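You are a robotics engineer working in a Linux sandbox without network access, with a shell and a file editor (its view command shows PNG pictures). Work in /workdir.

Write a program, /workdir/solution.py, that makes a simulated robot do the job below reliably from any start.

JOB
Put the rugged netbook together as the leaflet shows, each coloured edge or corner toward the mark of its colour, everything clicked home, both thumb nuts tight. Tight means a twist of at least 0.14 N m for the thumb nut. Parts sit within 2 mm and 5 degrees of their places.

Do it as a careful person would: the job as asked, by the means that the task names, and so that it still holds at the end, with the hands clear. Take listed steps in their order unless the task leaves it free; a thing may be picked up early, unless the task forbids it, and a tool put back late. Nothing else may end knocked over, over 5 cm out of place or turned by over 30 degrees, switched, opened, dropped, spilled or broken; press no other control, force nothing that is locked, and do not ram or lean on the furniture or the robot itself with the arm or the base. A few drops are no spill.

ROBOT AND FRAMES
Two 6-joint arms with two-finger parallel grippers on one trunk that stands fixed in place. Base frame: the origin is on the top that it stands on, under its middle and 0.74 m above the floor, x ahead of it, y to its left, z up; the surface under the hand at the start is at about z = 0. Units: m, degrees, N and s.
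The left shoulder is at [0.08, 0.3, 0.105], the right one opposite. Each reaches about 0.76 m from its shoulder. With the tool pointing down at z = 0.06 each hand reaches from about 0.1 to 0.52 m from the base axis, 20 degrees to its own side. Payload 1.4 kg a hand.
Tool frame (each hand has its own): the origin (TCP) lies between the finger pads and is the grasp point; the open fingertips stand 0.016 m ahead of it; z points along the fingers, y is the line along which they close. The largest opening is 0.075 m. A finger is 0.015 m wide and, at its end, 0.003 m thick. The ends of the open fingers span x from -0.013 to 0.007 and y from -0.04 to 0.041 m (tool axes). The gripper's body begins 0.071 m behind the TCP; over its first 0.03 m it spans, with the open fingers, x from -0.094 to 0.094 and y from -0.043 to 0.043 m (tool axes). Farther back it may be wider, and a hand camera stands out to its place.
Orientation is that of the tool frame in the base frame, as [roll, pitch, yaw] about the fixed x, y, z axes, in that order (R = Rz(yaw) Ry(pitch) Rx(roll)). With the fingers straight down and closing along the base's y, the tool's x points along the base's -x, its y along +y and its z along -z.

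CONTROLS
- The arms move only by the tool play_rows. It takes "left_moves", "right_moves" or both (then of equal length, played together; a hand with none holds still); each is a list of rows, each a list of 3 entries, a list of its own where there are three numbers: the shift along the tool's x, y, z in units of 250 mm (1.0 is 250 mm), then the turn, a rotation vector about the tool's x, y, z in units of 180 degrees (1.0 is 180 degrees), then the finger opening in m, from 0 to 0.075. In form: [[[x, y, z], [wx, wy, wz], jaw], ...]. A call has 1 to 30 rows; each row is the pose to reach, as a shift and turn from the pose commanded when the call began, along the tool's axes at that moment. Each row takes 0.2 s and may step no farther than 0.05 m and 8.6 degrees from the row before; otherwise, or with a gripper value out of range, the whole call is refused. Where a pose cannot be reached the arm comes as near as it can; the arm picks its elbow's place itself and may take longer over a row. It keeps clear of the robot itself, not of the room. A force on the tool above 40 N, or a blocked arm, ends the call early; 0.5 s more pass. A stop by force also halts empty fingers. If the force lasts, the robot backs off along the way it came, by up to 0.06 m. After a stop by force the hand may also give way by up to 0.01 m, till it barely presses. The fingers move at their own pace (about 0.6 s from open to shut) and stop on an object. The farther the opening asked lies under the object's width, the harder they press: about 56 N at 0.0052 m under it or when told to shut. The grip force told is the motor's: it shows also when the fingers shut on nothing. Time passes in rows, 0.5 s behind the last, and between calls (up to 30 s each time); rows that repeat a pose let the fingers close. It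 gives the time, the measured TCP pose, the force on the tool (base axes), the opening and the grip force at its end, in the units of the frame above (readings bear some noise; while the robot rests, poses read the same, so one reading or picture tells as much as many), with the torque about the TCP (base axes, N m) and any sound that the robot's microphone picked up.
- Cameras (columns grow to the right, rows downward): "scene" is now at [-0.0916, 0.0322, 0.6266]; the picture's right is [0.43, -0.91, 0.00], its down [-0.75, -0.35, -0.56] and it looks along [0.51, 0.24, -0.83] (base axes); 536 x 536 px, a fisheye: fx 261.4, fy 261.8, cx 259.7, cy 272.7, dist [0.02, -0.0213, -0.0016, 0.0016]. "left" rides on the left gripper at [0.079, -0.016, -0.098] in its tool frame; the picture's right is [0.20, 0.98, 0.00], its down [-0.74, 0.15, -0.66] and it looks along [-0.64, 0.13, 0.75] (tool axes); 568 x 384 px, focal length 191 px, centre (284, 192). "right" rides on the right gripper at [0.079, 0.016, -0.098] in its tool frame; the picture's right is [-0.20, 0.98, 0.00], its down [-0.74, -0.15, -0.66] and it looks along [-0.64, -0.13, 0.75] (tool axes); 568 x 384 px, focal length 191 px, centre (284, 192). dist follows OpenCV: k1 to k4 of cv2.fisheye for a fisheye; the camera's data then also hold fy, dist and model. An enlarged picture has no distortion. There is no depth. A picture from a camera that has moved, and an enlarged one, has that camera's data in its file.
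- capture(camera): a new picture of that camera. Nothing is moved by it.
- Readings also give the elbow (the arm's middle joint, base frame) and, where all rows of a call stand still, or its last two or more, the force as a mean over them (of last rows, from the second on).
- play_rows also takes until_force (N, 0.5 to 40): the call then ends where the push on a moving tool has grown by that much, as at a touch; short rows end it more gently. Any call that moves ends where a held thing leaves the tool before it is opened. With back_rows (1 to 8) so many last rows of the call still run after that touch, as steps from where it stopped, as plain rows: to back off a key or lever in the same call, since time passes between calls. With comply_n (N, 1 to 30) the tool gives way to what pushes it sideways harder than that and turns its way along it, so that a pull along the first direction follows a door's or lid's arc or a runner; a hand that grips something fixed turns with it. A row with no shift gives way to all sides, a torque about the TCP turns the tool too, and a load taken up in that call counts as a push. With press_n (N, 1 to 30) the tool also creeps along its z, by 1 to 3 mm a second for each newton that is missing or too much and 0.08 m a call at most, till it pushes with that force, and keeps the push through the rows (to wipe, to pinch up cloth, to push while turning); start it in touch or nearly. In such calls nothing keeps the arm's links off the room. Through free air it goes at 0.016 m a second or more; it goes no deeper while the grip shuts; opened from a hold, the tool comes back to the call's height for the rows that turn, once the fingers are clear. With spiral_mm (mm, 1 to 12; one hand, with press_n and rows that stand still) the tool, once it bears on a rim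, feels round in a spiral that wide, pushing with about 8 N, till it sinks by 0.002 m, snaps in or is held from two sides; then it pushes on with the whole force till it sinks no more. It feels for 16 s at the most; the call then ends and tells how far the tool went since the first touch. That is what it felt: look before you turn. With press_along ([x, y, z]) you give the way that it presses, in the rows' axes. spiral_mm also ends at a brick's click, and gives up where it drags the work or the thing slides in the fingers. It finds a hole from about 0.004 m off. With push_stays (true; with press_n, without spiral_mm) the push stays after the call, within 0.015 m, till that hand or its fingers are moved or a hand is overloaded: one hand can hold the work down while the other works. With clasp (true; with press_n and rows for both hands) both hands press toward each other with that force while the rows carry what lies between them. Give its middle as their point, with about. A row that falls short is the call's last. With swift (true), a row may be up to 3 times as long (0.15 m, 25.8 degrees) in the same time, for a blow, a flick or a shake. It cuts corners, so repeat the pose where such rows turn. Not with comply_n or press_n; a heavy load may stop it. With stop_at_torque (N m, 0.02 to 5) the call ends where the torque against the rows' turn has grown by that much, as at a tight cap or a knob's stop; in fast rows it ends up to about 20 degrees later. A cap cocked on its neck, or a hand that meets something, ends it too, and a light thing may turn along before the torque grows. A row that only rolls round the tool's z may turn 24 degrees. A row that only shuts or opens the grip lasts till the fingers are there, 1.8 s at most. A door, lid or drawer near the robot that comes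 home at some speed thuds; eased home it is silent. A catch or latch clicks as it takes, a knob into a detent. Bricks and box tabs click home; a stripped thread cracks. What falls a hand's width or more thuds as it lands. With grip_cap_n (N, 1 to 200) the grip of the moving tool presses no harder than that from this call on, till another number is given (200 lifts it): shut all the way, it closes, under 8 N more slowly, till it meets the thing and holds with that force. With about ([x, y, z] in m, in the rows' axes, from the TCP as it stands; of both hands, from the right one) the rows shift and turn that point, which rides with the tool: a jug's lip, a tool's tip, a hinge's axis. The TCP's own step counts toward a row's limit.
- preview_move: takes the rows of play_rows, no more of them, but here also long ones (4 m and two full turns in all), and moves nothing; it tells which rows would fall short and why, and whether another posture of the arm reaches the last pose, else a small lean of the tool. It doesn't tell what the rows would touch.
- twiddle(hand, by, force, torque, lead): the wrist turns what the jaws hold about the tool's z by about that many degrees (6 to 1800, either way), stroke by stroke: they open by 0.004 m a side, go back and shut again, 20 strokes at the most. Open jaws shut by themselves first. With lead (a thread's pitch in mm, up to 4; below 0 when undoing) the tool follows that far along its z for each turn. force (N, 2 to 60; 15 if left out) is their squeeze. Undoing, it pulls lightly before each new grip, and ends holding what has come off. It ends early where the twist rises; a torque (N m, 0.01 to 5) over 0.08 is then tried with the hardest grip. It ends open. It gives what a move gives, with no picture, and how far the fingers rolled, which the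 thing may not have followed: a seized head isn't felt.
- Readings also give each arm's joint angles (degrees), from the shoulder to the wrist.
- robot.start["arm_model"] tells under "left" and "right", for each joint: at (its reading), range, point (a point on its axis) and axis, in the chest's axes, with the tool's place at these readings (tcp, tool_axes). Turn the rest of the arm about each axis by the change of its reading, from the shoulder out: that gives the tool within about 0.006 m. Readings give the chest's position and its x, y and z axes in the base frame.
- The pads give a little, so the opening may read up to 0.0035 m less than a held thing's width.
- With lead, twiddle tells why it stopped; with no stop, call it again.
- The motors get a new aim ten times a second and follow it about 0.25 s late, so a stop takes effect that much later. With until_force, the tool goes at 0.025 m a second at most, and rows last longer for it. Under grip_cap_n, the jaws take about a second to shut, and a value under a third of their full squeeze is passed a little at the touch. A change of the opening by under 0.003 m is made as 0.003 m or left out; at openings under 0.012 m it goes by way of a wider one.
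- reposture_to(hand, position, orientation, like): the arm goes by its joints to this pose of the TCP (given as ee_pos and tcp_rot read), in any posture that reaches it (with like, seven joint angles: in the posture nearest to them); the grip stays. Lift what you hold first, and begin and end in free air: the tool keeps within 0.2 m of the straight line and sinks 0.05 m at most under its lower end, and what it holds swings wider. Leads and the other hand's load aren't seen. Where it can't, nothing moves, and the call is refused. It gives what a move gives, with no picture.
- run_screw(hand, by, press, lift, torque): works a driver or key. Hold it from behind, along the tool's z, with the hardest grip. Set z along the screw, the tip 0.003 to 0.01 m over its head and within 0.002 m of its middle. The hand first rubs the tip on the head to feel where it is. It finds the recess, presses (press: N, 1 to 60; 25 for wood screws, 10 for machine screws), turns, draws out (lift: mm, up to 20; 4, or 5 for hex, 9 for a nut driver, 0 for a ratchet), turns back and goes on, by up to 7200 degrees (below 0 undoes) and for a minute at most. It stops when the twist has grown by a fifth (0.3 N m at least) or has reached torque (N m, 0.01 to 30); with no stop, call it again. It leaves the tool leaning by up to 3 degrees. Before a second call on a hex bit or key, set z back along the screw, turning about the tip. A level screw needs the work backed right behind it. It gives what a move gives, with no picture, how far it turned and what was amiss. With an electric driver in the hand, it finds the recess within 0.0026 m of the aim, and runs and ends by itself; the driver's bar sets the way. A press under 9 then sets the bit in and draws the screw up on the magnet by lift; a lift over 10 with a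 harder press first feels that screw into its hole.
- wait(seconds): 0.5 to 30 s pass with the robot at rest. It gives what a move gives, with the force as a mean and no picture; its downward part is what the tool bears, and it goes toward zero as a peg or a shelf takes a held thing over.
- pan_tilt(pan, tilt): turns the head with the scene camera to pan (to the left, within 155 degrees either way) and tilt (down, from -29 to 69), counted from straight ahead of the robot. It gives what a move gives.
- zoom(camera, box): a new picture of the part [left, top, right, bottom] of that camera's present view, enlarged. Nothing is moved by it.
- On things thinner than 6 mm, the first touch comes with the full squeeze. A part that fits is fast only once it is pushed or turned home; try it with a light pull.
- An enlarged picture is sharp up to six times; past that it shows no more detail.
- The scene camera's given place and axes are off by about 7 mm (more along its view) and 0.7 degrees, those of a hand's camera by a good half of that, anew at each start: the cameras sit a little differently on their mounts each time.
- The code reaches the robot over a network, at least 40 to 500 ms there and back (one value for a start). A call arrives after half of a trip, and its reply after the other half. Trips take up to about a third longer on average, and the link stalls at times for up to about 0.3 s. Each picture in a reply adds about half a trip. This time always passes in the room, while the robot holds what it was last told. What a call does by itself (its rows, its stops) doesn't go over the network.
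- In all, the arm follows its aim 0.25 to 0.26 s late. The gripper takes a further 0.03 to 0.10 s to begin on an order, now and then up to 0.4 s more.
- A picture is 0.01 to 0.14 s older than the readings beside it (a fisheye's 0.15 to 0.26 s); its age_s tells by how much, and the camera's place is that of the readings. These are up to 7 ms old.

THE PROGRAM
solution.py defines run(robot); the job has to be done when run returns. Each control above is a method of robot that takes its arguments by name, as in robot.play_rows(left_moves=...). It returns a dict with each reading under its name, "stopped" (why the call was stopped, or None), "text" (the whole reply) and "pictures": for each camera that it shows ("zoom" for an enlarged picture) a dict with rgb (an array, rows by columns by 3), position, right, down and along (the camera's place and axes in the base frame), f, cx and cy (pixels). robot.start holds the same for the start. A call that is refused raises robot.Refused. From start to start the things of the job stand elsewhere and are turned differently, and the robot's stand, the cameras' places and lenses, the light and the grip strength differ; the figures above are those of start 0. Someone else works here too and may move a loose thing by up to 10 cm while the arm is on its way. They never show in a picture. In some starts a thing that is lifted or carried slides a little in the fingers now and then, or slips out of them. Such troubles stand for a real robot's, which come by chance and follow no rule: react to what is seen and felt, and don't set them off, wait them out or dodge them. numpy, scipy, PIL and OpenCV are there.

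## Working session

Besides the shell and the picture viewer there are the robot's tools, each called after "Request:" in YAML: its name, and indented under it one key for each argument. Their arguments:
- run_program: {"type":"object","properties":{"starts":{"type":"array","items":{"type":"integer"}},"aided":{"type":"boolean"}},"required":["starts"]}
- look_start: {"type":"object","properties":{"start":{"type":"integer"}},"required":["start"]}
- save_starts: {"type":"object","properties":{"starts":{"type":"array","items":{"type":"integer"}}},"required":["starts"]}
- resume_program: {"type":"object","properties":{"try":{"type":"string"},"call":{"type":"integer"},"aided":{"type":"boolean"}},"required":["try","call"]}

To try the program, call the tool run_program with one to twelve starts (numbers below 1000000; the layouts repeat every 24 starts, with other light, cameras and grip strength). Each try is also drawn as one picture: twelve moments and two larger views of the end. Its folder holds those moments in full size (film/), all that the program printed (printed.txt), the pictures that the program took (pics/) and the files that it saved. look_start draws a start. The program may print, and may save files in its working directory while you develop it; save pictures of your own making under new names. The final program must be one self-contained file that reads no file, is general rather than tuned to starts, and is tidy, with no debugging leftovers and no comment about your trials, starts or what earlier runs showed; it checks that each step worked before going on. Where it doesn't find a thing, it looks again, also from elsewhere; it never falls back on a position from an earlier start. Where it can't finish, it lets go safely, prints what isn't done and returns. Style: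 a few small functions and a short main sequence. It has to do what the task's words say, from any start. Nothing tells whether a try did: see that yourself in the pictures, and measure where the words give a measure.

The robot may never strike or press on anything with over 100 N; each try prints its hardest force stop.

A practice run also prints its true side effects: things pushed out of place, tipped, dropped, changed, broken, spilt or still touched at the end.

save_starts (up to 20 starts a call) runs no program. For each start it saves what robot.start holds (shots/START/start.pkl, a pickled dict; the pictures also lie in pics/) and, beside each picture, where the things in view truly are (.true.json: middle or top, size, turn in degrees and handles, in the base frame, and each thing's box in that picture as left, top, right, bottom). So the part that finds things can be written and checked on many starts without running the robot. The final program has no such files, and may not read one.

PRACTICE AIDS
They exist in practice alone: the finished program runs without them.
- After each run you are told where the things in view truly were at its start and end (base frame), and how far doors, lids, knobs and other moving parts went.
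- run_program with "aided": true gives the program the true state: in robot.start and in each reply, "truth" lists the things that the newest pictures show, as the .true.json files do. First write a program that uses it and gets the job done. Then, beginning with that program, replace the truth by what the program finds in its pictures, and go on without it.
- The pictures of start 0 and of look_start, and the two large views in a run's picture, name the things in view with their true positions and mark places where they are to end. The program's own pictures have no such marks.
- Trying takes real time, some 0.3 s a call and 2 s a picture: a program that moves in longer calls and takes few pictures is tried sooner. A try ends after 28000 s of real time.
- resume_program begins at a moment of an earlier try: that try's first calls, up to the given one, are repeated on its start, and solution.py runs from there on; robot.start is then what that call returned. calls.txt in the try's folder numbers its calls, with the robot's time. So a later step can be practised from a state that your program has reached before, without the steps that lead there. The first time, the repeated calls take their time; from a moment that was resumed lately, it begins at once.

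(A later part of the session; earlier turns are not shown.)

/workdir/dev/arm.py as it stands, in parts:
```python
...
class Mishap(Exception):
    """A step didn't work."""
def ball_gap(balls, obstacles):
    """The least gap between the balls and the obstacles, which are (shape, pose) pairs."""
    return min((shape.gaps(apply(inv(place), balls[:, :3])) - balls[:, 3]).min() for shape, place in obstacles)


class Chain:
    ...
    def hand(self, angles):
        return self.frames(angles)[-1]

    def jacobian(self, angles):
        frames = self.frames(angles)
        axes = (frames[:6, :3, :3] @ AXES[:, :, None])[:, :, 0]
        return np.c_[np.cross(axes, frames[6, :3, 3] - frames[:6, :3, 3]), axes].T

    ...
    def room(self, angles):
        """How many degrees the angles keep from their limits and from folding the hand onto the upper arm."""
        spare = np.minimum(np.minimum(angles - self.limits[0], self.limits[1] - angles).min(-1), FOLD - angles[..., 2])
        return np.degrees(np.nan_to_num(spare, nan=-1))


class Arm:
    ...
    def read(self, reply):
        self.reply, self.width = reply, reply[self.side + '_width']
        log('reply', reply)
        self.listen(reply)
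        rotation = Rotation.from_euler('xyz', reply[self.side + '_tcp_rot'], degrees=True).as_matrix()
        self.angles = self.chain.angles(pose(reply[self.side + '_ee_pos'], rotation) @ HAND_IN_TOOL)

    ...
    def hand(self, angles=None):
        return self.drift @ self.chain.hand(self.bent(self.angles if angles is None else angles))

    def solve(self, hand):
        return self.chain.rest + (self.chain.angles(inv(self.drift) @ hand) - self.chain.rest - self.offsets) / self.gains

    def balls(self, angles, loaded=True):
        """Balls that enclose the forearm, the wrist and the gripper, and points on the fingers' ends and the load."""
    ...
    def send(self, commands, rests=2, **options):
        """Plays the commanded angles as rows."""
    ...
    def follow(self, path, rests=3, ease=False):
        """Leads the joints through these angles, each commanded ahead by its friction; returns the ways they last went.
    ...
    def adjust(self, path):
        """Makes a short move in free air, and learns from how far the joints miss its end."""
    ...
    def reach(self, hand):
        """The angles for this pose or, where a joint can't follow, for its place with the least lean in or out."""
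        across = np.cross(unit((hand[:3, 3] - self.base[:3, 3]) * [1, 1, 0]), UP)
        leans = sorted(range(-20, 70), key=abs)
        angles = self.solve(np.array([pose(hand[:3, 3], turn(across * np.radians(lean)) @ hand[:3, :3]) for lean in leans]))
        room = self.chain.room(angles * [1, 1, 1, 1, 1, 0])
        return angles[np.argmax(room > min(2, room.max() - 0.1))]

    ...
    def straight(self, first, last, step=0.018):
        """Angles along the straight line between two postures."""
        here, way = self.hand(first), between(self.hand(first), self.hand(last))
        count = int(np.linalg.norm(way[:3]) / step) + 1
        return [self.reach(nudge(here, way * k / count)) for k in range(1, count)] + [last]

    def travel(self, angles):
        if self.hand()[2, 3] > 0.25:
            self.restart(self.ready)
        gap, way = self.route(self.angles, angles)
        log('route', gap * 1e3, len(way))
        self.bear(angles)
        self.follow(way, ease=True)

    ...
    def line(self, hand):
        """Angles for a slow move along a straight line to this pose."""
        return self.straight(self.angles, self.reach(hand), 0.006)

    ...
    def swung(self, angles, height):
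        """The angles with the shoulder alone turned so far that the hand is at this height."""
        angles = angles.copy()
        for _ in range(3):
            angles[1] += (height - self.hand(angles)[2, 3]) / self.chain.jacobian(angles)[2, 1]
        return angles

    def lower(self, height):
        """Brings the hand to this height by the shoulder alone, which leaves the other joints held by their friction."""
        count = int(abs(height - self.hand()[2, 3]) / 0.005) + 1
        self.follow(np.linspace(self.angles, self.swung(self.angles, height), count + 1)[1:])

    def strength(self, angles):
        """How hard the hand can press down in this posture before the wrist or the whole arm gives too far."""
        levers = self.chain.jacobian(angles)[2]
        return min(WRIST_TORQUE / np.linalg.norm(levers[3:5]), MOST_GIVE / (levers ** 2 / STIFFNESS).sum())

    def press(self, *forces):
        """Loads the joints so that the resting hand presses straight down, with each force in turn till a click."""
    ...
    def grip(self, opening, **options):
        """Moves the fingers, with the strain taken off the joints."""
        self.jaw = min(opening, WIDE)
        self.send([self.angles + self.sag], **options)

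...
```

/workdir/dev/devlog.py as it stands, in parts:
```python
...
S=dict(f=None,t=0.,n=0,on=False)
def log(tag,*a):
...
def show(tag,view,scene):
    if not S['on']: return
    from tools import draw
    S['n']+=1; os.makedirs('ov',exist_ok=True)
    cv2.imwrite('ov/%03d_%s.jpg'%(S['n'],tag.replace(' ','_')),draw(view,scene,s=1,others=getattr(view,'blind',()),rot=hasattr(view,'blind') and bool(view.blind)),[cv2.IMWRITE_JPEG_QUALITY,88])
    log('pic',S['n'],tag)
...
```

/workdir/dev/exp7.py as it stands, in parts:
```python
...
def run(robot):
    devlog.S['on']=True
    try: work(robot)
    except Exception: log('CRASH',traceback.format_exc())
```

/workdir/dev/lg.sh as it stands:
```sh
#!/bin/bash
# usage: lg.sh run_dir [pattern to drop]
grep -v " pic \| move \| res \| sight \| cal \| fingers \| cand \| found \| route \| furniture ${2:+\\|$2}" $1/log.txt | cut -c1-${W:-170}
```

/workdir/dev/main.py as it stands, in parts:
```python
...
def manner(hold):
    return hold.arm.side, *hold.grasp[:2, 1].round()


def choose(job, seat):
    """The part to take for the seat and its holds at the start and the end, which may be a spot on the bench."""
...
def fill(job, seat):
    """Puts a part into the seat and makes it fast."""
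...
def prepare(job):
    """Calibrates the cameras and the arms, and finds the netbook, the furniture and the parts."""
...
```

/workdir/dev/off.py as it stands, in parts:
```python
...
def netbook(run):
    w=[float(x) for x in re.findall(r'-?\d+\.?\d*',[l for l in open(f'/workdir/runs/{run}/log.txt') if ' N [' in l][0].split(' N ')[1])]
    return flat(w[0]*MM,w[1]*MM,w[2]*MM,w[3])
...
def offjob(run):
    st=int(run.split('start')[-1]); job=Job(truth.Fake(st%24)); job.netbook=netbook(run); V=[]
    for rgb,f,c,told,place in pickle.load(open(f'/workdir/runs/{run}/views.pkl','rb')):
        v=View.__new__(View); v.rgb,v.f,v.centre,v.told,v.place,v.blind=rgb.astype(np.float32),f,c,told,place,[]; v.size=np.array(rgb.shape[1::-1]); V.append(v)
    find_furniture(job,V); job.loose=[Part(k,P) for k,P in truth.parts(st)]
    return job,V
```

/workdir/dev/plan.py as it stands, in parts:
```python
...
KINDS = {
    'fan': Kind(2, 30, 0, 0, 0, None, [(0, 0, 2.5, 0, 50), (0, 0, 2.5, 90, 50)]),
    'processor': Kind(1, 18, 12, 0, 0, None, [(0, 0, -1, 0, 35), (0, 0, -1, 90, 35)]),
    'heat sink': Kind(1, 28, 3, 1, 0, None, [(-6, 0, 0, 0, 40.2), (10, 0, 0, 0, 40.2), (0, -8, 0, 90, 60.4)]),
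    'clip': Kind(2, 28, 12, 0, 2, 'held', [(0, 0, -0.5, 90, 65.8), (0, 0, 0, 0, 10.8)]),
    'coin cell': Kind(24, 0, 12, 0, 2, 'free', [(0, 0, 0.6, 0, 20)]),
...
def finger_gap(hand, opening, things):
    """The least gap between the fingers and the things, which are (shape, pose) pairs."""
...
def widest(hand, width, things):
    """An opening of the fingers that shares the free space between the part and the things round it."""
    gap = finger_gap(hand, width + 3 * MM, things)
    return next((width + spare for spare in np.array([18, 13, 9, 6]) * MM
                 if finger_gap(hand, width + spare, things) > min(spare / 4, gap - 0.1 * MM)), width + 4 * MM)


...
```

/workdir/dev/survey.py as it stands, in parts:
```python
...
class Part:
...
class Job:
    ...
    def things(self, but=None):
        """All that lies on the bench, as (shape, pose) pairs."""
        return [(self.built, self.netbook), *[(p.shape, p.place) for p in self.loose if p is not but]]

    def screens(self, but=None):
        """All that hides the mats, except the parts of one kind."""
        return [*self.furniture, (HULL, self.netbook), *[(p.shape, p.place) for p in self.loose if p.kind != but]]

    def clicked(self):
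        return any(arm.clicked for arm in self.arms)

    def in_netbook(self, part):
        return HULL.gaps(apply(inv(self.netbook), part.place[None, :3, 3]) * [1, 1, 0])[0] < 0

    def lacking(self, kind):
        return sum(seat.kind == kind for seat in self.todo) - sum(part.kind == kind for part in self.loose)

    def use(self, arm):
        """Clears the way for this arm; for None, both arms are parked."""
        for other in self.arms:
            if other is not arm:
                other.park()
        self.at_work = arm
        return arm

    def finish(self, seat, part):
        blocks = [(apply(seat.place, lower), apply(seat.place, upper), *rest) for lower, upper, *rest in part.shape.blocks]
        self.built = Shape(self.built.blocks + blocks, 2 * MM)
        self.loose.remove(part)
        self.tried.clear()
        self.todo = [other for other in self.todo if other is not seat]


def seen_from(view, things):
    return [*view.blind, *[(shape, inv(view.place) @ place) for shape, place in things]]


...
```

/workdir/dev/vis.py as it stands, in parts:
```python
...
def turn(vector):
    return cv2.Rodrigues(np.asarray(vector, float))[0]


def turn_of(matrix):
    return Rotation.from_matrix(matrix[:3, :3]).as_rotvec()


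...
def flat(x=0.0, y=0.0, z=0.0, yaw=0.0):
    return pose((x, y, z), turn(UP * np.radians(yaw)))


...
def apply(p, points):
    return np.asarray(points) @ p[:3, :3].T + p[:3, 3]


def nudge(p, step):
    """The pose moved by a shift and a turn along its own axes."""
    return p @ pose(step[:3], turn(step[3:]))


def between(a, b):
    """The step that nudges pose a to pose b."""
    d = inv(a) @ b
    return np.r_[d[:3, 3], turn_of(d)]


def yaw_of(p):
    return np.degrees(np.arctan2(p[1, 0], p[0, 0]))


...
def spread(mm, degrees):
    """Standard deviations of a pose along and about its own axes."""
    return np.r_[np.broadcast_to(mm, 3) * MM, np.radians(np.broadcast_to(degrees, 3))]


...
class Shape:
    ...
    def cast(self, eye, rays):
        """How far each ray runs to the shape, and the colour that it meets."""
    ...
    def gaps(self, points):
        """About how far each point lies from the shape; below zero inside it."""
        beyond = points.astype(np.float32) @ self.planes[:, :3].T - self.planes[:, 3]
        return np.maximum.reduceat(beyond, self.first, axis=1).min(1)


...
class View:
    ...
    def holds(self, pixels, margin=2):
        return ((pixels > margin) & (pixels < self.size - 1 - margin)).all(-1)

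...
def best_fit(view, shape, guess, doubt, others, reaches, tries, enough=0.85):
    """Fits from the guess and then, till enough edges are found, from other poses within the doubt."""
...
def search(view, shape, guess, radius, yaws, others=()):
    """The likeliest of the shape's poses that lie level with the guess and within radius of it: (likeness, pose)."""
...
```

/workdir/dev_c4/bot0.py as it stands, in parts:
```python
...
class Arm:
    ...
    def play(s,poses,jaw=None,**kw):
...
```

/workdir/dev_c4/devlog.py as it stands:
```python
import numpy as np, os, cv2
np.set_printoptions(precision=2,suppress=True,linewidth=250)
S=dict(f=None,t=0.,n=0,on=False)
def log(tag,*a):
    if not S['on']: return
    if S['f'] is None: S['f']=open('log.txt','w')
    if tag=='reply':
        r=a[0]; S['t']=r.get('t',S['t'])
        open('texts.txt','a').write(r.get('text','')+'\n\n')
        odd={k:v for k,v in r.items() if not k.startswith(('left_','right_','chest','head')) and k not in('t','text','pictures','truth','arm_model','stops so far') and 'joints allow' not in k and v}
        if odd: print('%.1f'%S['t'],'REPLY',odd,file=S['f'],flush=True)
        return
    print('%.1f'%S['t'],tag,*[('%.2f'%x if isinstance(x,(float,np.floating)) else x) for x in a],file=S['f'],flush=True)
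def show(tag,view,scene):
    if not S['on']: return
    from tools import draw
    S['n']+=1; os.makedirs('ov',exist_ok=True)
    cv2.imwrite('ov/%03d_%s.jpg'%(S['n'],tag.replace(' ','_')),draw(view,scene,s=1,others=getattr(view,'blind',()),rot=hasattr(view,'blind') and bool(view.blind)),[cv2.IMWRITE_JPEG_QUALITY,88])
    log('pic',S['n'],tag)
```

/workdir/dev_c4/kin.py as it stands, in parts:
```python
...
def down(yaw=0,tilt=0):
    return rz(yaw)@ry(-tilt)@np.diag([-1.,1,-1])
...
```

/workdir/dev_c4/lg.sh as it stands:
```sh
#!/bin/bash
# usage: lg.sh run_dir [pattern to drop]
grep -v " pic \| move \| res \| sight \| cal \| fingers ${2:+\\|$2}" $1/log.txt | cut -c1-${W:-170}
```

View /workdir/tmp/m0.png

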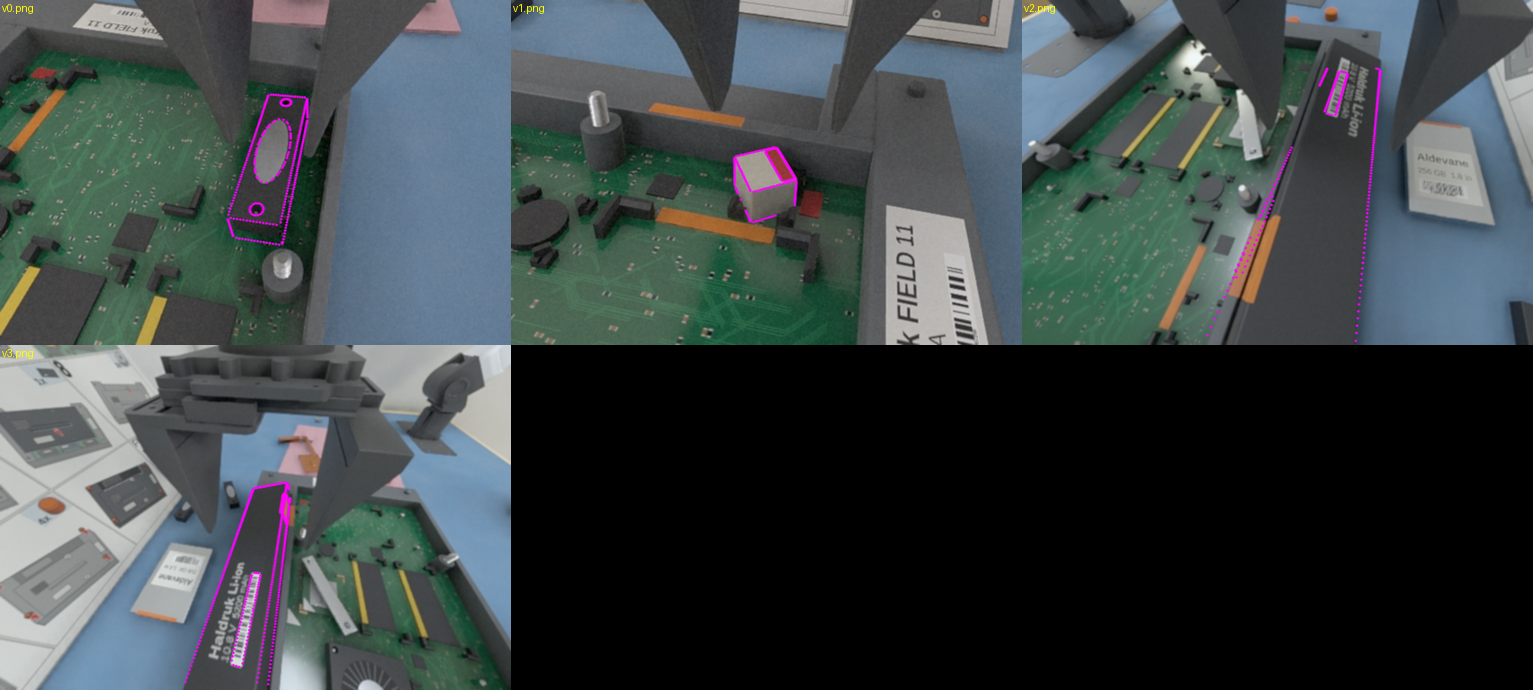

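```bash
cd /workdir; cat > dev/work.py <<'E'
from survey import *


# ---------------------------------------------------------------- looking closely

def spin(kind):
    """Whether a turn of such a part about its upright shows; as a factor for the doubt about that turn."""
    return 0.001 if KINDS[kind].turns > 2 else 1


def measure(view, part, guess, doubt, others):
    """Fits the part near the guess or else askew; returns its place and the share of its edges that were seen."""
    place, share, _ = best_fit(view, part.shape, guess, doubt, others, (3, 2, 1, 0.6), 6, 0.75)
    if share < 0.6:
        doubt = spread((6, 6, 4), (12, 12, 25 * spin(part.kind)))
        askew = best_fit(view, part.shape, guess @ flat(z=0.004), doubt, others, (5, 3, 2, 1, 0.6), 40, 0.75)
        log('askew', share, askew[1], between(guess, askew[0]) * U)
        place, share, _ = askew if askew[1] > share + 0.15 else (place, share, _)
    return view.place @ place, share


def locate(job, arm, part, radius):
    """Finds a part on the bench within radius of where it is thought to lie; returns the share of its edges seen."""
    view = arm.look(apply(part.place, part.shape.corners), radius + 0.008)
    guess, turns, tilt = inv(view.place) @ part.place, KINDS[part.kind].turns, 5 if part.kind == 'heat sink' else 0.7
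    if radius:
        yaws = [0] if turns > 2 else range(-12, 13, 4) if radius < 0.05 else range(0, 360 // turns, 6)
        alike, guess = search(view, part.shape, guess, radius, yaws, seen_from(view, job.screens(part.kind)))
        log('search', part.kind, radius, float(alike))
        if alike < 0.6:
            show('nofind', view, [(part.shape, guess)])
            return 0
    place, share = measure(view, part, guess, spread((6, 6, 5), (tilt, tilt, 4 * spin(part.kind))), view.blind)
    log('locate', part.kind, share, between(part.place, place) * U, place[:3, 3] * 1e3)
    log('TRUE', part.kind, place)
    show('locate', view, [(part.shape, inv(view.place) @ place)])
    if share > 0.45:
        part.place = place
    return share * (share > 0.45)


def register(job, arm, view, doubt, part):
    """Corrects the arm's idea of where its hand is by what the view shows of the netbook round the part."""
    guess, others = inv(view.place) @ job.netbook, seen_from(view, [(part.shape, part.place)])
    place, share, _ = fit(view, job.built, guess, spread(doubt, doubt / 6), others, (doubt + 2, doubt / 2 + 1.5, 1.5, 1))
    log('register', share, between(guess, place) * U)
    if share < 0.5:
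        show('noreg', view, [(job.built, place)])
        raise Mishap("the netbook isn't seen where it stood")
    arm.drift = job.netbook @ inv(view.place @ place) @ arm.drift
    view.place = arm.hand() @ arm.mount


def regauge(job, arm, view, reach):
    """Measures how the held part sits between the fingers, where it may have slid."""
    part, closing, guess = arm.held, np.abs(arm.grasp[:3, 1]) > 0.7, inv(arm.grasp @ arm.mount)
    doubt = spread(np.where(closing, 0.3, max(reach / 2, 1.5)), np.where(closing, reach, 0.3) * [1, 1, spin(part.kind)])
    place, share, _ = best_fit(view, part.shape, guess, doubt, seen_from(view, [(job.built, job.netbook)]),
                               (reach, 0.6 * reach, 1, 0.6, 0.6), 8, 0.6)
    log('regauge', share, between(guess, place) * U)
    show('held', view, [(part.shape, place), (job.built, inv(view.place) @ job.netbook)])
    if share < 0.35:
        raise Mishap(f"the {part.kind} isn't seen between the fingers")
    arm.grasp, part.place = inv(arm.mount @ place), view.place @ place
    log('TRUE', part.kind, part.place)


def sight_load(job, arm, doubt):
    """Looks at the netbook and at the part that the hand holds over it."""
    arm.held.place = arm.hand() @ inv(arm.grasp)
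    view = arm.look(apply(arm.held.place, arm.held.shape.corners), 0.2 if doubt > 3 else 0.04)
    register(job, arm, view, doubt, arm.held)
    regauge(job, arm, view, max(doubt, 2))


def inspect(job, arm, part, doubt=2):
    """Measures where a part lies in the netbook."""
    view = arm.look(apply(part.place, part.shape.corners), 0.2 if doubt > 3 else 0.04)
    register(job, arm, view, doubt, part)
    place, share = measure(view, part, inv(view.place) @ part.place, spread((3, 3, 2), (2, 2, 4 * spin(part.kind))),
                           seen_from(view, [(job.built, job.netbook)]))
    log('inspect', part.kind, share, between(part.place, place) * U)
    log('TRUE', part.kind, place)
    show('inspect', view, [(part.shape, inv(view.place) @ place), (job.built, inv(view.place) @ job.netbook)])
    if share < 0.4:
        job.loose.remove(part)
        raise Mishap(f"the {part.kind} isn't seen where it was put")
    part.place = place


def misfit(kind, goal, place):
    """How far the part's guides lie to the side of where they should, and how far the highest one lies above it."""
    off, lever, turns = between(goal, place), KINDS[kind].lever * MM, KINDS[kind].turns
    twist = (off[5] + np.pi / turns) % (2 * np.pi / turns) - np.pi / turns
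    tilt = np.linalg.norm((inv(goal) @ place)[:2, 2])
    log('misfit', off * U)
    return np.linalg.norm(off[:2]) + lever * abs(twist) / 2, off[2] + lever * tilt / 2


# ---------------------------------------------------------------- taking parts and putting them down

def settle(arm, goal, rise, tolerance, lever):
    """Corrects the posture until the shoulder alone would lower the hand to the goal; returns how far it was off."""
    errors = []
    for attempt in range(16):
        landing = arm.swung(arm.angles, goal[2, 3])
        miss = np.r_[goal[:3, 3] - arm.hand(landing)[:3, 3], turn_of(goal @ inv(arm.hand(landing)))]
        error = np.linalg.norm(miss[:2]) + abs(miss[5]) * lever * MM
        above, tilt = arm.hand()[2, 3] - goal[2, 3], np.degrees(np.linalg.norm(miss[3:5]))
        errors.append(error + max(above - 2 * rise, 0))
        log('align', attempt, miss * U, 'above', above * 1e3)
        if error > 5 * MM or tilt > 1.5 + attempt / 10 or not 0.4 * rise < above < rise + 5 * MM:
            arm.adjust(arm.straight(arm.angles, arm.swung(arm.reach(goal), goal[2, 3] + rise), 0.008))
        elif error > tolerance * (1 + attempt / 8):
            steps = np.linalg.solve(arm.chain.jacobian(landing)[np.ix_([2, 0, 1, 5], [1, 3, 4, 5])], miss[[2, 0, 1, 5]])
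            arm.adjust([arm.angles + np.r_[0, 0, 0, steps[1:]]])
        else:
            return errors[0]
    raise Mishap(f"the {arm.side} hand doesn't settle")


def descend(arm, height):
    """Lowers the hand to about this height, the last bit in small steps, unless something is in the way."""
    arm.lower(height + 2 * MM)
    for _ in range(6):
        if arm.hand()[2, 3] > height + 0.5 * MM:
            remaining = arm.swung(arm.angles, height) - arm.angles
            arm.send([arm.command + np.clip(0.7 * remaining, 0.0015, 0.005) * [0, 1, 0, 0, 0, 0]])


def take(job, arm, part, hold):
    """From above the part, brings the fingers round it and shuts them."""
    goal, top = part.place @ hold.grasp, part.shape.corners[:, 2].max() - hold.grasp[2, 3]
    arm.jaw = min(widest(goal, hold.width, job.things(part)), WIDE)
    arm.adjust(arm.line(flat(z=top + 0.007) @ goal))
    settle(arm, goal, 6 * MM, 1.2 * MM, hold.width / MM / 2)
    descend(arm, goal[2, 3])
    arm.grip(0.0)
    slip = between(hold.grasp, inv(part.place) @ arm.hand())
    log('gripped', slip * U, arm.width * 1e3, hold.width * 1e3, arm.reply[arm.side + '_grip_force'])
    if not -5 * MM < arm.width - hold.width < 1.5 * MM or slip[2] > min(0.7 * top, 4 * MM):
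        raise Mishap(f"the fingers didn't close on the {part.kind} as they should")
    arm.held, arm.grasp = part, nudge(hold.grasp, slip * [1, 0, 1, 0, 1, 0])


def lift(job, arm):
    """Raises the held part, with a pull that stays light if the part is stuck in the netbook."""
    part, before = arm.held, arm.hand()
    arm.rise(0.02, rests=3)
    if job.in_netbook(part) and arm.hand()[2, 3] < before[2, 3] + 0.005:
        arm.follow(arm.line(before))
        release(job, arm)
        part.seated = True
        raise Mishap(f'the {part.kind} is stuck')


def pick(job, part, hold):
    """Goes to the part and takes it; returns False if it lies otherwise now, so that a new plan is needed."""
    arm, planned = job.use(hold.arm), hold.hand @ inv(hold.grasp)
    arm.jaw, arm.drift, part.place = min(hold.width + 0.024, WIDE), np.eye(4), planned
    arm.travel(arm.reach(flat(z=0.035) @ hold.hand))
    if job.in_netbook(part):
        inspect(job, arm, part, 5)
    elif not (share := locate(job, arm, part, 0.025)):
        arm.rise(0.05, rests=3)
        if not locate(job, arm, part, 0.12):
            job.loose.remove(part)
        return False
    elif share < 0.8 or 0.008 < np.linalg.norm(between(planned, part.place)[:3]) < 0.018:
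        arm.adjust(arm.line(flat(z=0.025) @ part.place @ hold.grasp))
        locate(job, arm, part, 0)
    if np.linalg.norm(between(planned, part.place) * [1, 1, 1, 0.2, 0.2, 0.07]) > 0.018:
        return False
    part.home = part.home if job.in_netbook(part) else part.place
    take(job, arm, part, hold)
    lift(job, arm)
    return True


def release(job, arm):
    """Opens the fingers as far as there is room, and rises."""
    part, arm.held = arm.held, None
    part.place = arm.hand() @ inv(arm.grasp)
    arm.grip(widest(arm.hand(), arm.width + 1.2 * MM, job.things(part)))
    arm.rise(part.shape.corners[:, 2].max() - arm.grasp[2, 3] + 0.012, rests=3)


def lay_down(job, arm, place):
    """Puts the held part down on the bench."""
    part, goal = arm.held, place @ arm.grasp
    arm.travel(arm.reach(flat(z=0.012) @ goal))
    arm.adjust(arm.line(flat(z=0.008) @ goal))
    descend(arm, goal[2, 3] - 0.004)
    log('laid', between(goal, arm.hand()) * U)
    release(job, arm)
    part.place = flat(*part.place[:2, 3], place[2, 3], yaw_of(part.place))


# ---------------------------------------------------------------- setting parts into the netbook

def wiggle(arm):
    """Shakes the wrist a little, to help a part that rests on the edge of its guides to slide in."""
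    ways = np.array([[1, 0, 1], [0, 1, -1], [-1, 0, 1], [0, -1, -1], [0.5, 0, 0.5], [0, 0.5, 0], [0, 0, 0]])
    arm.send([arm.command + np.r_[0, 0, 0, way * (arm.play[3:] + 0.02)] for way in ways for _ in range(2)], rests=1)


def enter(arm, level, depth):
    """Lowers the held part into its guides, which begin so far above the hand's level at their bottom."""
    def above():
        return arm.hand()[2, 3] - level

    descend(arm, level + max(depth - 4 * MM, -0.5 * MM))
    log('touch', above() * 1e3, 'depth', depth * 1e3)
    if above() > max(depth - 2 * MM, 2.5 * MM):
        wiggle(arm)
        log('wiggled', above() * 1e3)
    if 2 * MM < above() < depth - 1.5 * MM:
        arm.rise(-above() - 2 * MM, rests=3)
        log('sunk', above() * 1e3)
    if above() > 1.5 * MM:
        arm.press(6)
        log('eased', above() * 1e3)


def stop_for(job, arm, goal):
    """The pose above the goal in which the held part stops, on its catch or as the fingers can't go lower."""
    for height in np.arange(KINDS[arm.held.kind].proud, 20, 0.5) * MM:
        if finger_gap(flat(z=height) @ goal @ arm.grasp, arm.width + 1.2 * MM, job.things(arm.held)) > 0:
            break
    return flat(z=height) @ goal


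def insert(job, seat, hold):
    """Carries the held part to its seat and sets it in, trying again till it is seen to lie within its guides."""
    arm, goal = hold.arm, hold.hand @ inv(hold.grasp)
    entry = flat(z=job.netbook[2, 3] + seat.entry - goal[2, 3]) @ goal
    arm.travel(arm.reach(flat(z=0.02) @ entry @ arm.grasp))
    for attempt in range(6):
        for look in range(4):
            sight_load(job, arm, 1.5 if look else 5)
            if settle(arm, entry @ arm.grasp, 0.006, 0.6 * MM, KINDS[seat.kind].lever) < 2.5 * MM and look:
                break
        stop = stop_for(job, arm, goal)
        depth = entry[2, 3] - stop[2, 3]
        if depth < -2.5 * MM:
            raise Mishap(f'the {seat.kind} is held too low')
        enter(arm, (stop @ arm.grasp)[2, 3], depth)
        if job.clicked():
            return
        sight_load(job, arm, 1.5)
        aside, above = misfit(seat.kind, stop, arm.held.place)
        log('SEATED', attempt, aside * 1e3, above * 1e3, depth * 1e3)
        if (aside < 2.5 * MM and above < depth - 2 * MM
                or depth < 5 * MM and aside < (1.2 + attempt / 4) * MM and above < max(depth, 0) + 1.5 * MM):
            return
        arm.rise(max(depth - above, 0) + 0.012, rests=3)
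    raise Mishap(f"the {seat.kind} doesn't go into its seat")


def set_in(job, seat, hold):
    """Sets the held part into its seat, presses it home if it can't stand there loose, and lets go."""
    arm, part = hold.arm, hold.arm.held
    for each in job.arms:
        each.clicked = False
    insert(job, seat, hold)
    if KINDS[seat.kind].push == 'held' and not job.clicked():
        arm.press(10, 15, 20, 26, 32)
    release(job, arm)
    part.place, part.seated = hold.hand @ inv(hold.grasp), True
    inspect(job, arm, part)


def hover(job, arm, part, hand):
    """Brings this arm's open hand to a pose over the part in the netbook, and measures where the part lies."""
    if arm is not job.at_work or np.abs(arm.reach(hand) - arm.angles).max() > 0.3:
        job.use(arm).jaw, arm.drift = 0.04, np.eye(4)
        arm.travel(arm.reach(hand))
        inspect(job, arm, part, 5)


def push_home(job, seat, part, forces):
    """Presses on the middle of the seated part with the shut fingertips."""
    top = job.netbook @ seat.place @ flat(z=1 - part.shape.cast(UP, -UP[None])[0][0])
    options = holds(job.arms, 'fingertips', top, job.things(part), 0, 3 * MM, near=job.at_work).values()
    if not options:
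        raise Mishap(f"the {seat.kind} can't be reached to press it")
    hold = min(options, key=lambda hold: hold.strain)
    arm, rise = hold.arm, max(part.place[2, 3] - (job.netbook @ seat.place)[2, 3], 0) + 0.006
    log('push', arm.side, np.degrees(arm.solve(hold.hand) - arm.angles), hold.strain, arm.strength(arm.solve(hold.hand)))
    hover(job, arm, part, flat(z=rise + 0.015) @ hold.hand)
    arm.grip(0.0)
    settle(arm, hold.hand, rise, 1.5 * MM, 0)
    arm.lower(top[2, 3] - 2 * MM)
    before = arm.hand()[2, 3] - top[2, 3]
    arm.press(*forces)
    log('PUSHED', before * 1e3, between(hold.hand, arm.hand()) * U, job.clicked())
    arm.rise(0.012)
    arm.jaw = 0.04
    arm.rise(0.012, rests=3)


def secure(job, seat, part):
    """Checks how the part lies in its seat, and pushes it home if it isn't yet."""
    clicks = KINDS[seat.kind].push
    for pushes in range(4):
        aside, above = misfit(seat.kind, job.netbook @ seat.place, part.place)
        log('CHECK', seat.kind, aside * 1e3, above * 1e3, job.clicked())
        if (above < 1.2 * MM or pushes > 1) if job.clicked() else aside < 1.5 * MM and above < 1.8 * MM and not clicks:
            return
        if not job.clicked() and (aside > 3 * MM or pushes > 1):
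            break
        push_home(job, seat, part, (15,) if job.clicked() else (10, 15, 20, 26, 32, 38) if clicks else (8,))
        inspect(job, job.at_work, part)
    part.seated = False
    raise Mishap(f"the {seat.kind} doesn't lie in its seat")


# ---------------------------------------------------------------- the thumb nuts

PITCH = 0.8 * MM
TIGHT = 0.3  # N m as read, of which the joints' friction makes up about 0.07


def stroke_for(job, place):
    """The arm that can turn a nut at this place the farthest, and the hand's poses for that clockwise stroke."""
    hands, runs = np.array([place @ flat(z=3.5 * MM, yaw=-yaw) for yaw in range(0, 720, 7)]), []
    for arm in job.arms:
        angles = arm.solve(hands)
        clear = np.minimum(arm.chain.room(angles), arm.chain.room(arm.solve(flat(z=0.015) @ hands))) > 4
        clear[clear] = [ball_gap(arm.balls(posture), job.furniture) > 5 * MM for posture in angles[clear]]
        runs += [(arm, hands[first:last]) for first, last in np.flatnonzero(np.diff(np.r_[0, clear, 0])).reshape(-1, 2)]
    return max(runs, key=lambda run: len(run[1]))


def turn_nut(arm, hands, height, squeeze):
    """Gives a nut at this height above its seat one stroke; returns whether the wrist felt it tight.

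    The fingers slide on a tight nut, so their squeeze limits the twist.
    """
    postures = arm.solve(flat(z=height) @ hands)
    now = np.abs(postures[:, 5] - arm.angles[5]).argmin()
    arm.follow([*arm.solve(flat(z=height + 3 * MM) @ hands[now::-1]), postures[0]], ease=True)
    arm.grip(0.0, grip_cap_n=squeeze, rests=5)
    if not 0.016 < arm.width < 0.022:
        raise Mishap("the fingers didn't close on the nut")
    for piece in np.array_split(postures[1:], len(hands) // 6 if height < 1.3 * MM else 1):
        arm.follow(piece, rests=2)
        twist = arm.reply[arm.side + '_torque'][2]
        log('TW', twist, arm.width * 1e3, arm.reply[arm.side + '_grip_force'], (arm.hand() - hands[0])[2, 3] * 1e3)
        if twist > TIGHT:
            break
    arm.grip(0.04, grip_cap_n=200)
    return twist > TIGHT


def tighten(job, seat, part):
    """Turns the nut down until it is felt to be tight and seen to be down."""
    goal, tight, squeeze = job.netbook @ seat.place, False, 40
    arm, hands = stroke_for(job, goal)
    log('STROKE', arm.side, 7 * (len(hands) - 1))
    hover(job, arm, part, flat(z=0.022) @ hands[0])
    for _ in range(7):
        aside, height = misfit('nut', goal, part.place)
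        log('NUT', tight, aside * 1e3, height * 1e3)
        if tight and height < 1.3 * MM:
            return
        if aside > 2.5 * MM:
            part.seated = False
            raise Mishap("the nut isn't on its stud")
        arm.jaw = 0.04
        sunk = np.arange(0, 2.8 * MM, PITCH * 7 * (len(hands) - 1) / 360)
        tight = any(turn_nut(arm, hands, max(height - depth, 0), squeeze) for depth in sunk)
        squeeze += 6 * (height < 1.3 * MM)
        arm.rise(0.02, rests=3)
        inspect(job, arm, part)
    raise Mishap("the nut doesn't get tight")
E
grep -n "arm.move\|free=\|leverage\|\.clicks\|fit(\[" dev/{main,work,survey,plan,arm}.py; sed -n 1,18p dev/t_plan.py; W=150 dev/lg.sh runs/021_start18 " align \| register \| regauge \| search \| misfit \| direct " | tail -62 | cut -c1-110
```

```text
from truth import *
from plan import *
import time
nets=pickle.load(open('/workdir/tmp/nets.pkl','rb'))
for st in map(int,sys.argv[1:]):
    arms=[Arm(Fake(st),s) for s in('left','right')]; N=nets[st]; N[2,3]=BOARD_HEIGHT; loose=parts(st); fixed=[(BENCH,np.eye(4)),(NETBOOK,N)]; line=[]; t=time.time()
    for seat in SEATS:
        ends=holds(arms,seat.kind,N@seat.place,fixed,3*MM,lift=(KINDS[seat.kind].proud+2.3)*MM)
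        c=[i for i,(k,P) in enumerate(loose) if k==seat.kind]
        tag=seat.kind[:4]
        if c:
            k,P=loose.pop(c[0]); starts=holds(arms,k,P,fixed+[(SHAPES[a],b) for a,b in loose],8*MM)
            pr=easiest(starts,ends); lean=lambda h:round(np.degrees(np.arccos(min(1,h.hand[2,2]))))
            if pr: line.append(f'{tag}:{pr[0].arm.side[0]}{lean(pr[1])}')
            else: line.append(f'{tag}:**{"".join(sorted({a[0] for a,_ in starts}))}>{"".join(sorted({a[0] for a,_ in ends}))}')
        elif not ends: line.append(tag+':NOEND')
        fixed.append((SHAPES[seat.kind],N@seat.place))
    print(st,' '.join(line),'%.0fs'%(time.time()-t))
135/156 N [283.55 152.35  23.5 ] -89.21 [-4.55 -3.01  0.    0.    0.    1.67]
135/156 head [ 2.04 -0.76  1.1  -0.25 -0.6  -1.53]
135/207 PREPARED []
135/207 ===== cover left 13.00 strain 1.12 1.01 lean 0.00
190/250 locate cover 0.91 [ 4.04  2.54  0.7   0.46 -0.52 -0.9 ] [202.9  520.4    0.72]
199/258 gripped [ 0.34  1.05 -0.88  0.02  0.14  0.17] 13.30 13.00 50.20
227/297 touch 5.02 depth 10.00
229/300 sunk -0.91
229/303 SEATED 0 0.99 0.58 10.00
234/312 inspect cover 0.95 [ 0.02  1.73 -0.62  0.12  0.4  -0.1 ]
234/313 CHECK cover 0.83 0.04 False
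234/314 ===== nut right 19.60 strain 1.54 3.29 lean 10.00
260/338 locate nut 0.86 [-4.13 -0.85 -1.34 -0.    0.05 -0.  ] [ 313.64 -311.21   -1.34]
268/344 gripped [ 0.17 -0.48  0.12  0.24 -0.09 -0.2 ] 18.90 19.60 49.60
291/378 touch 2.75 depth 4.00
295/385 wiggled -0.52
295/387 SEATED 0 1.67 0.13 4.00
300/393 inspect nut 0.95 [-0.29 -0.09  0.09 -0.03 -0.13 -0.  ]
300/394 STROKE left 231
324/416 inspect nut 1.00 [-1.2   0.03  0.23 -0.03  0.08  0.  ]
324/416 NUT False 0.94 4.46
340/440 TW 0.05 18.90 37.30 6.43
364/475 TW 0.07 17.40 35.10 1.71
388/510 TW 0.08 17.40 35.00 1.12
412/545 TW 0.08 17.40 39.60 1.40
437/578 TW 0.08 17.40 39.90 0.01
461/615 TW 0.10 17.40 40.50 -0.20
465/620 inspect nut 0.97 [ 0.25  0.48 -2.23  1.37  0.13 -0.  ]
465/620 NUT False 0.49 2.23
489/655 TW 0.08 17.40 39.10 1.34
512/690 TW 0.06 17.40 35.70 -0.05
530/711 TW 0.06 17.40 40.70 -1.28
532/717 TW 0.07 17.40 40.00 -1.40
536/724 TW 0.07 17.40 40.00 -0.86
539/731 TW 0.06 17.40 39.30 -0.74
542/736 TW 0.05 17.40 40.00 -0.38
560/752 TW 0.10 17.40 40.20 -0.49
563/758 TW 0.08 17.40 39.30 -0.34
566/763 TW 0.42 17.80 40.40 0.24
570/767 inspect nut 0.89 [-0.78 -0.57 -1.36 -0.42  0.48  0.  ]
570/767 NUT True 1.19 0.87
580/775 END
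```

```bash
cd /workdir; python - <<'E'
s=open('dev/work.py').read()
s=s.replace("""        part.seated = True
        raise Mishap(f'the {part.kind} is stuck')""","""        part.seated = arm.clicked = True
        raise Mishap(f'the {part.kind} is fast already')""")
open('dev/work.py','w').write(s)
s=open('dev/main.py').read()
s=s.replace("return hold.arm.side, *hold.grasp[:2, 1].round()","return hold.arm.side, *hold.grasp[:2, 1].round(), *(hold.grasp[:2, 3] / 0.012).round()")
open('dev/main.py','w').write(s)
E
cat > dev/exp8.py <<'E'
import sys; sys.path.insert(0,'/workdir/dev')
import main
from main import *
import devlog,os,pickle,truth,traceback,time
def work(robot):
    st=int(os.getcwd().split('start')[-1]); job=Job(robot); t=time.time()
    views=prepare(job); log('PREPARED',[(k,job.lacking(k)) for k in SHAPES if job.lacking(k)])
    pickle.dump([(v.rgb.astype(np.uint8),v.f,v.centre,v.told,v.place) for v in views],open('views.pkl','wb'))
    n=[0]; keep=main.recover; sec=main.secure
    def rec(job):
        keep(job); n[0]+=1
        if n[0]>2: raise Mishap('stop')
    def secure2(job,seat,part):
        sec(job,seat,part)
        if st in (8,0) and not KINDS[seat.kind].push:
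            push_home(job,seat,part,(10,20,32)); inspect(job,job.at_work,part); log('TESTPRESS',seat.kind,job.clicked())
    main.recover=rec; main.secure=secure2
    for seat in {8:SEATS[:4]+SEATS[15:16],1:SEATS[:3]+SEATS[4:7]+SEATS[10:11],0:SEATS[8:9]+SEATS[10:13]+SEATS[15:17],18:SEATS[:4]+SEATS[10:11]+SEATS[15:16]}[st]:
        n[0]=0
        try: fill(job,seat)
        except Mishap as e: log('GAVE UP',e); job.loose=[p for p in job.loose if not p.seated]
    job.use(None); log('END')
def run(robot):
    devlog.S['on']=True
    try: work(robot)
    except Exception: log('CRASH',traceback.format_exc())
E
cp dev/exp8.py solution.py; cd dev; python -m pyflakes work.py main.py 2>&1 | grep -v "may be undefined\|unable to detect" | head; cat > t_choose.py <<'E'
from off import *
import sys
for run in sys.argv[1:]:
    job,V=offjob(run); t=time.time(); line=[]
    for seat in SEATS:
        try:
            a,b,part=choose(job,seat); end=b.hand@inv(b.grasp)
            direct=HULL.gaps(apply(inv(job.netbook),end[None,:3,3])*[1,1,0])[0]<0
            line.append(f'{seat.kind[:4]}:{a.arm.side[0]}{"" if direct else "*"}{a.strain:.0f}+{b.strain:.0f}')
        except Mishap as e:
            line.append(seat.kind+':NONE'); part=next((p for p in job.loose if p.kind==seat.kind),None)
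            if part is None: part=Part(seat.kind,np.eye(4)); job.loose.append(part)
        job.finish(seat,part)
    print(run,' '.join(line),'%.0fs'%(time.time()-t))
E
python t_choose.py 021_start8 021_start0 021_start18 021_start1
```

```text
python3.13: No module named pyflakes
021_start8 fan:l2+2 proc:l1+3 heat:l2+4 clip:r3+8 coin:r2+6 wire:l2+3 memo:l2+3 memo:r3+5 spea:l3+4 spea:l4+2 inlet:NONE disk:l2+2 cove:l2+2 nut:r2+4 nut:r4+3 batt:l1+2 foot:l2+3 foot:NONE foot:NONE foot:NONE 19s
021_start0 fan:l2+2 proc:l1+3 heat:r3+7 clip:r3+7 coin:r3+6 wire:l3+3 memo:l2+3 memo:r3+5 spea:l1+3 spea:l2+2 inle:l4+4 disk:l2+2 cove:l2+2 nut:NONE nut:NONE batt:l1+2 foot:l2+3 foot:NONE foot:NONE foot:NONE 55s
021_start18 fan:NONE proc:l1+3 heat:r4+6 clip:r2+8 coin:r2+6 wire:l2+3 memo:l2+3 memo:r3+5 spea:l2+3 spea:r2+3 inlet:NONE disk:l2+2 cove:l1+1 nut:r2+4 nut:r2+2 batt:l2+2 foot:l2+4 foot:l1+2 foot:NONE foot:NONE 17s
021_start1 fan:l1+2 proc:l1+3 heat:r4+7 clip:l4+3 coin:l2+4 wire:l3+5 memo:l2+3 memo:r3+6 spea:l*2+2 spea:r7+7 inle:l*2+3 disk:l2+2 cove:l1+2 nut:r3+4 nut:r2+3 batt:l2+2 foot:NONE foot:NONE foot:NONE foot:NONE 41s
```

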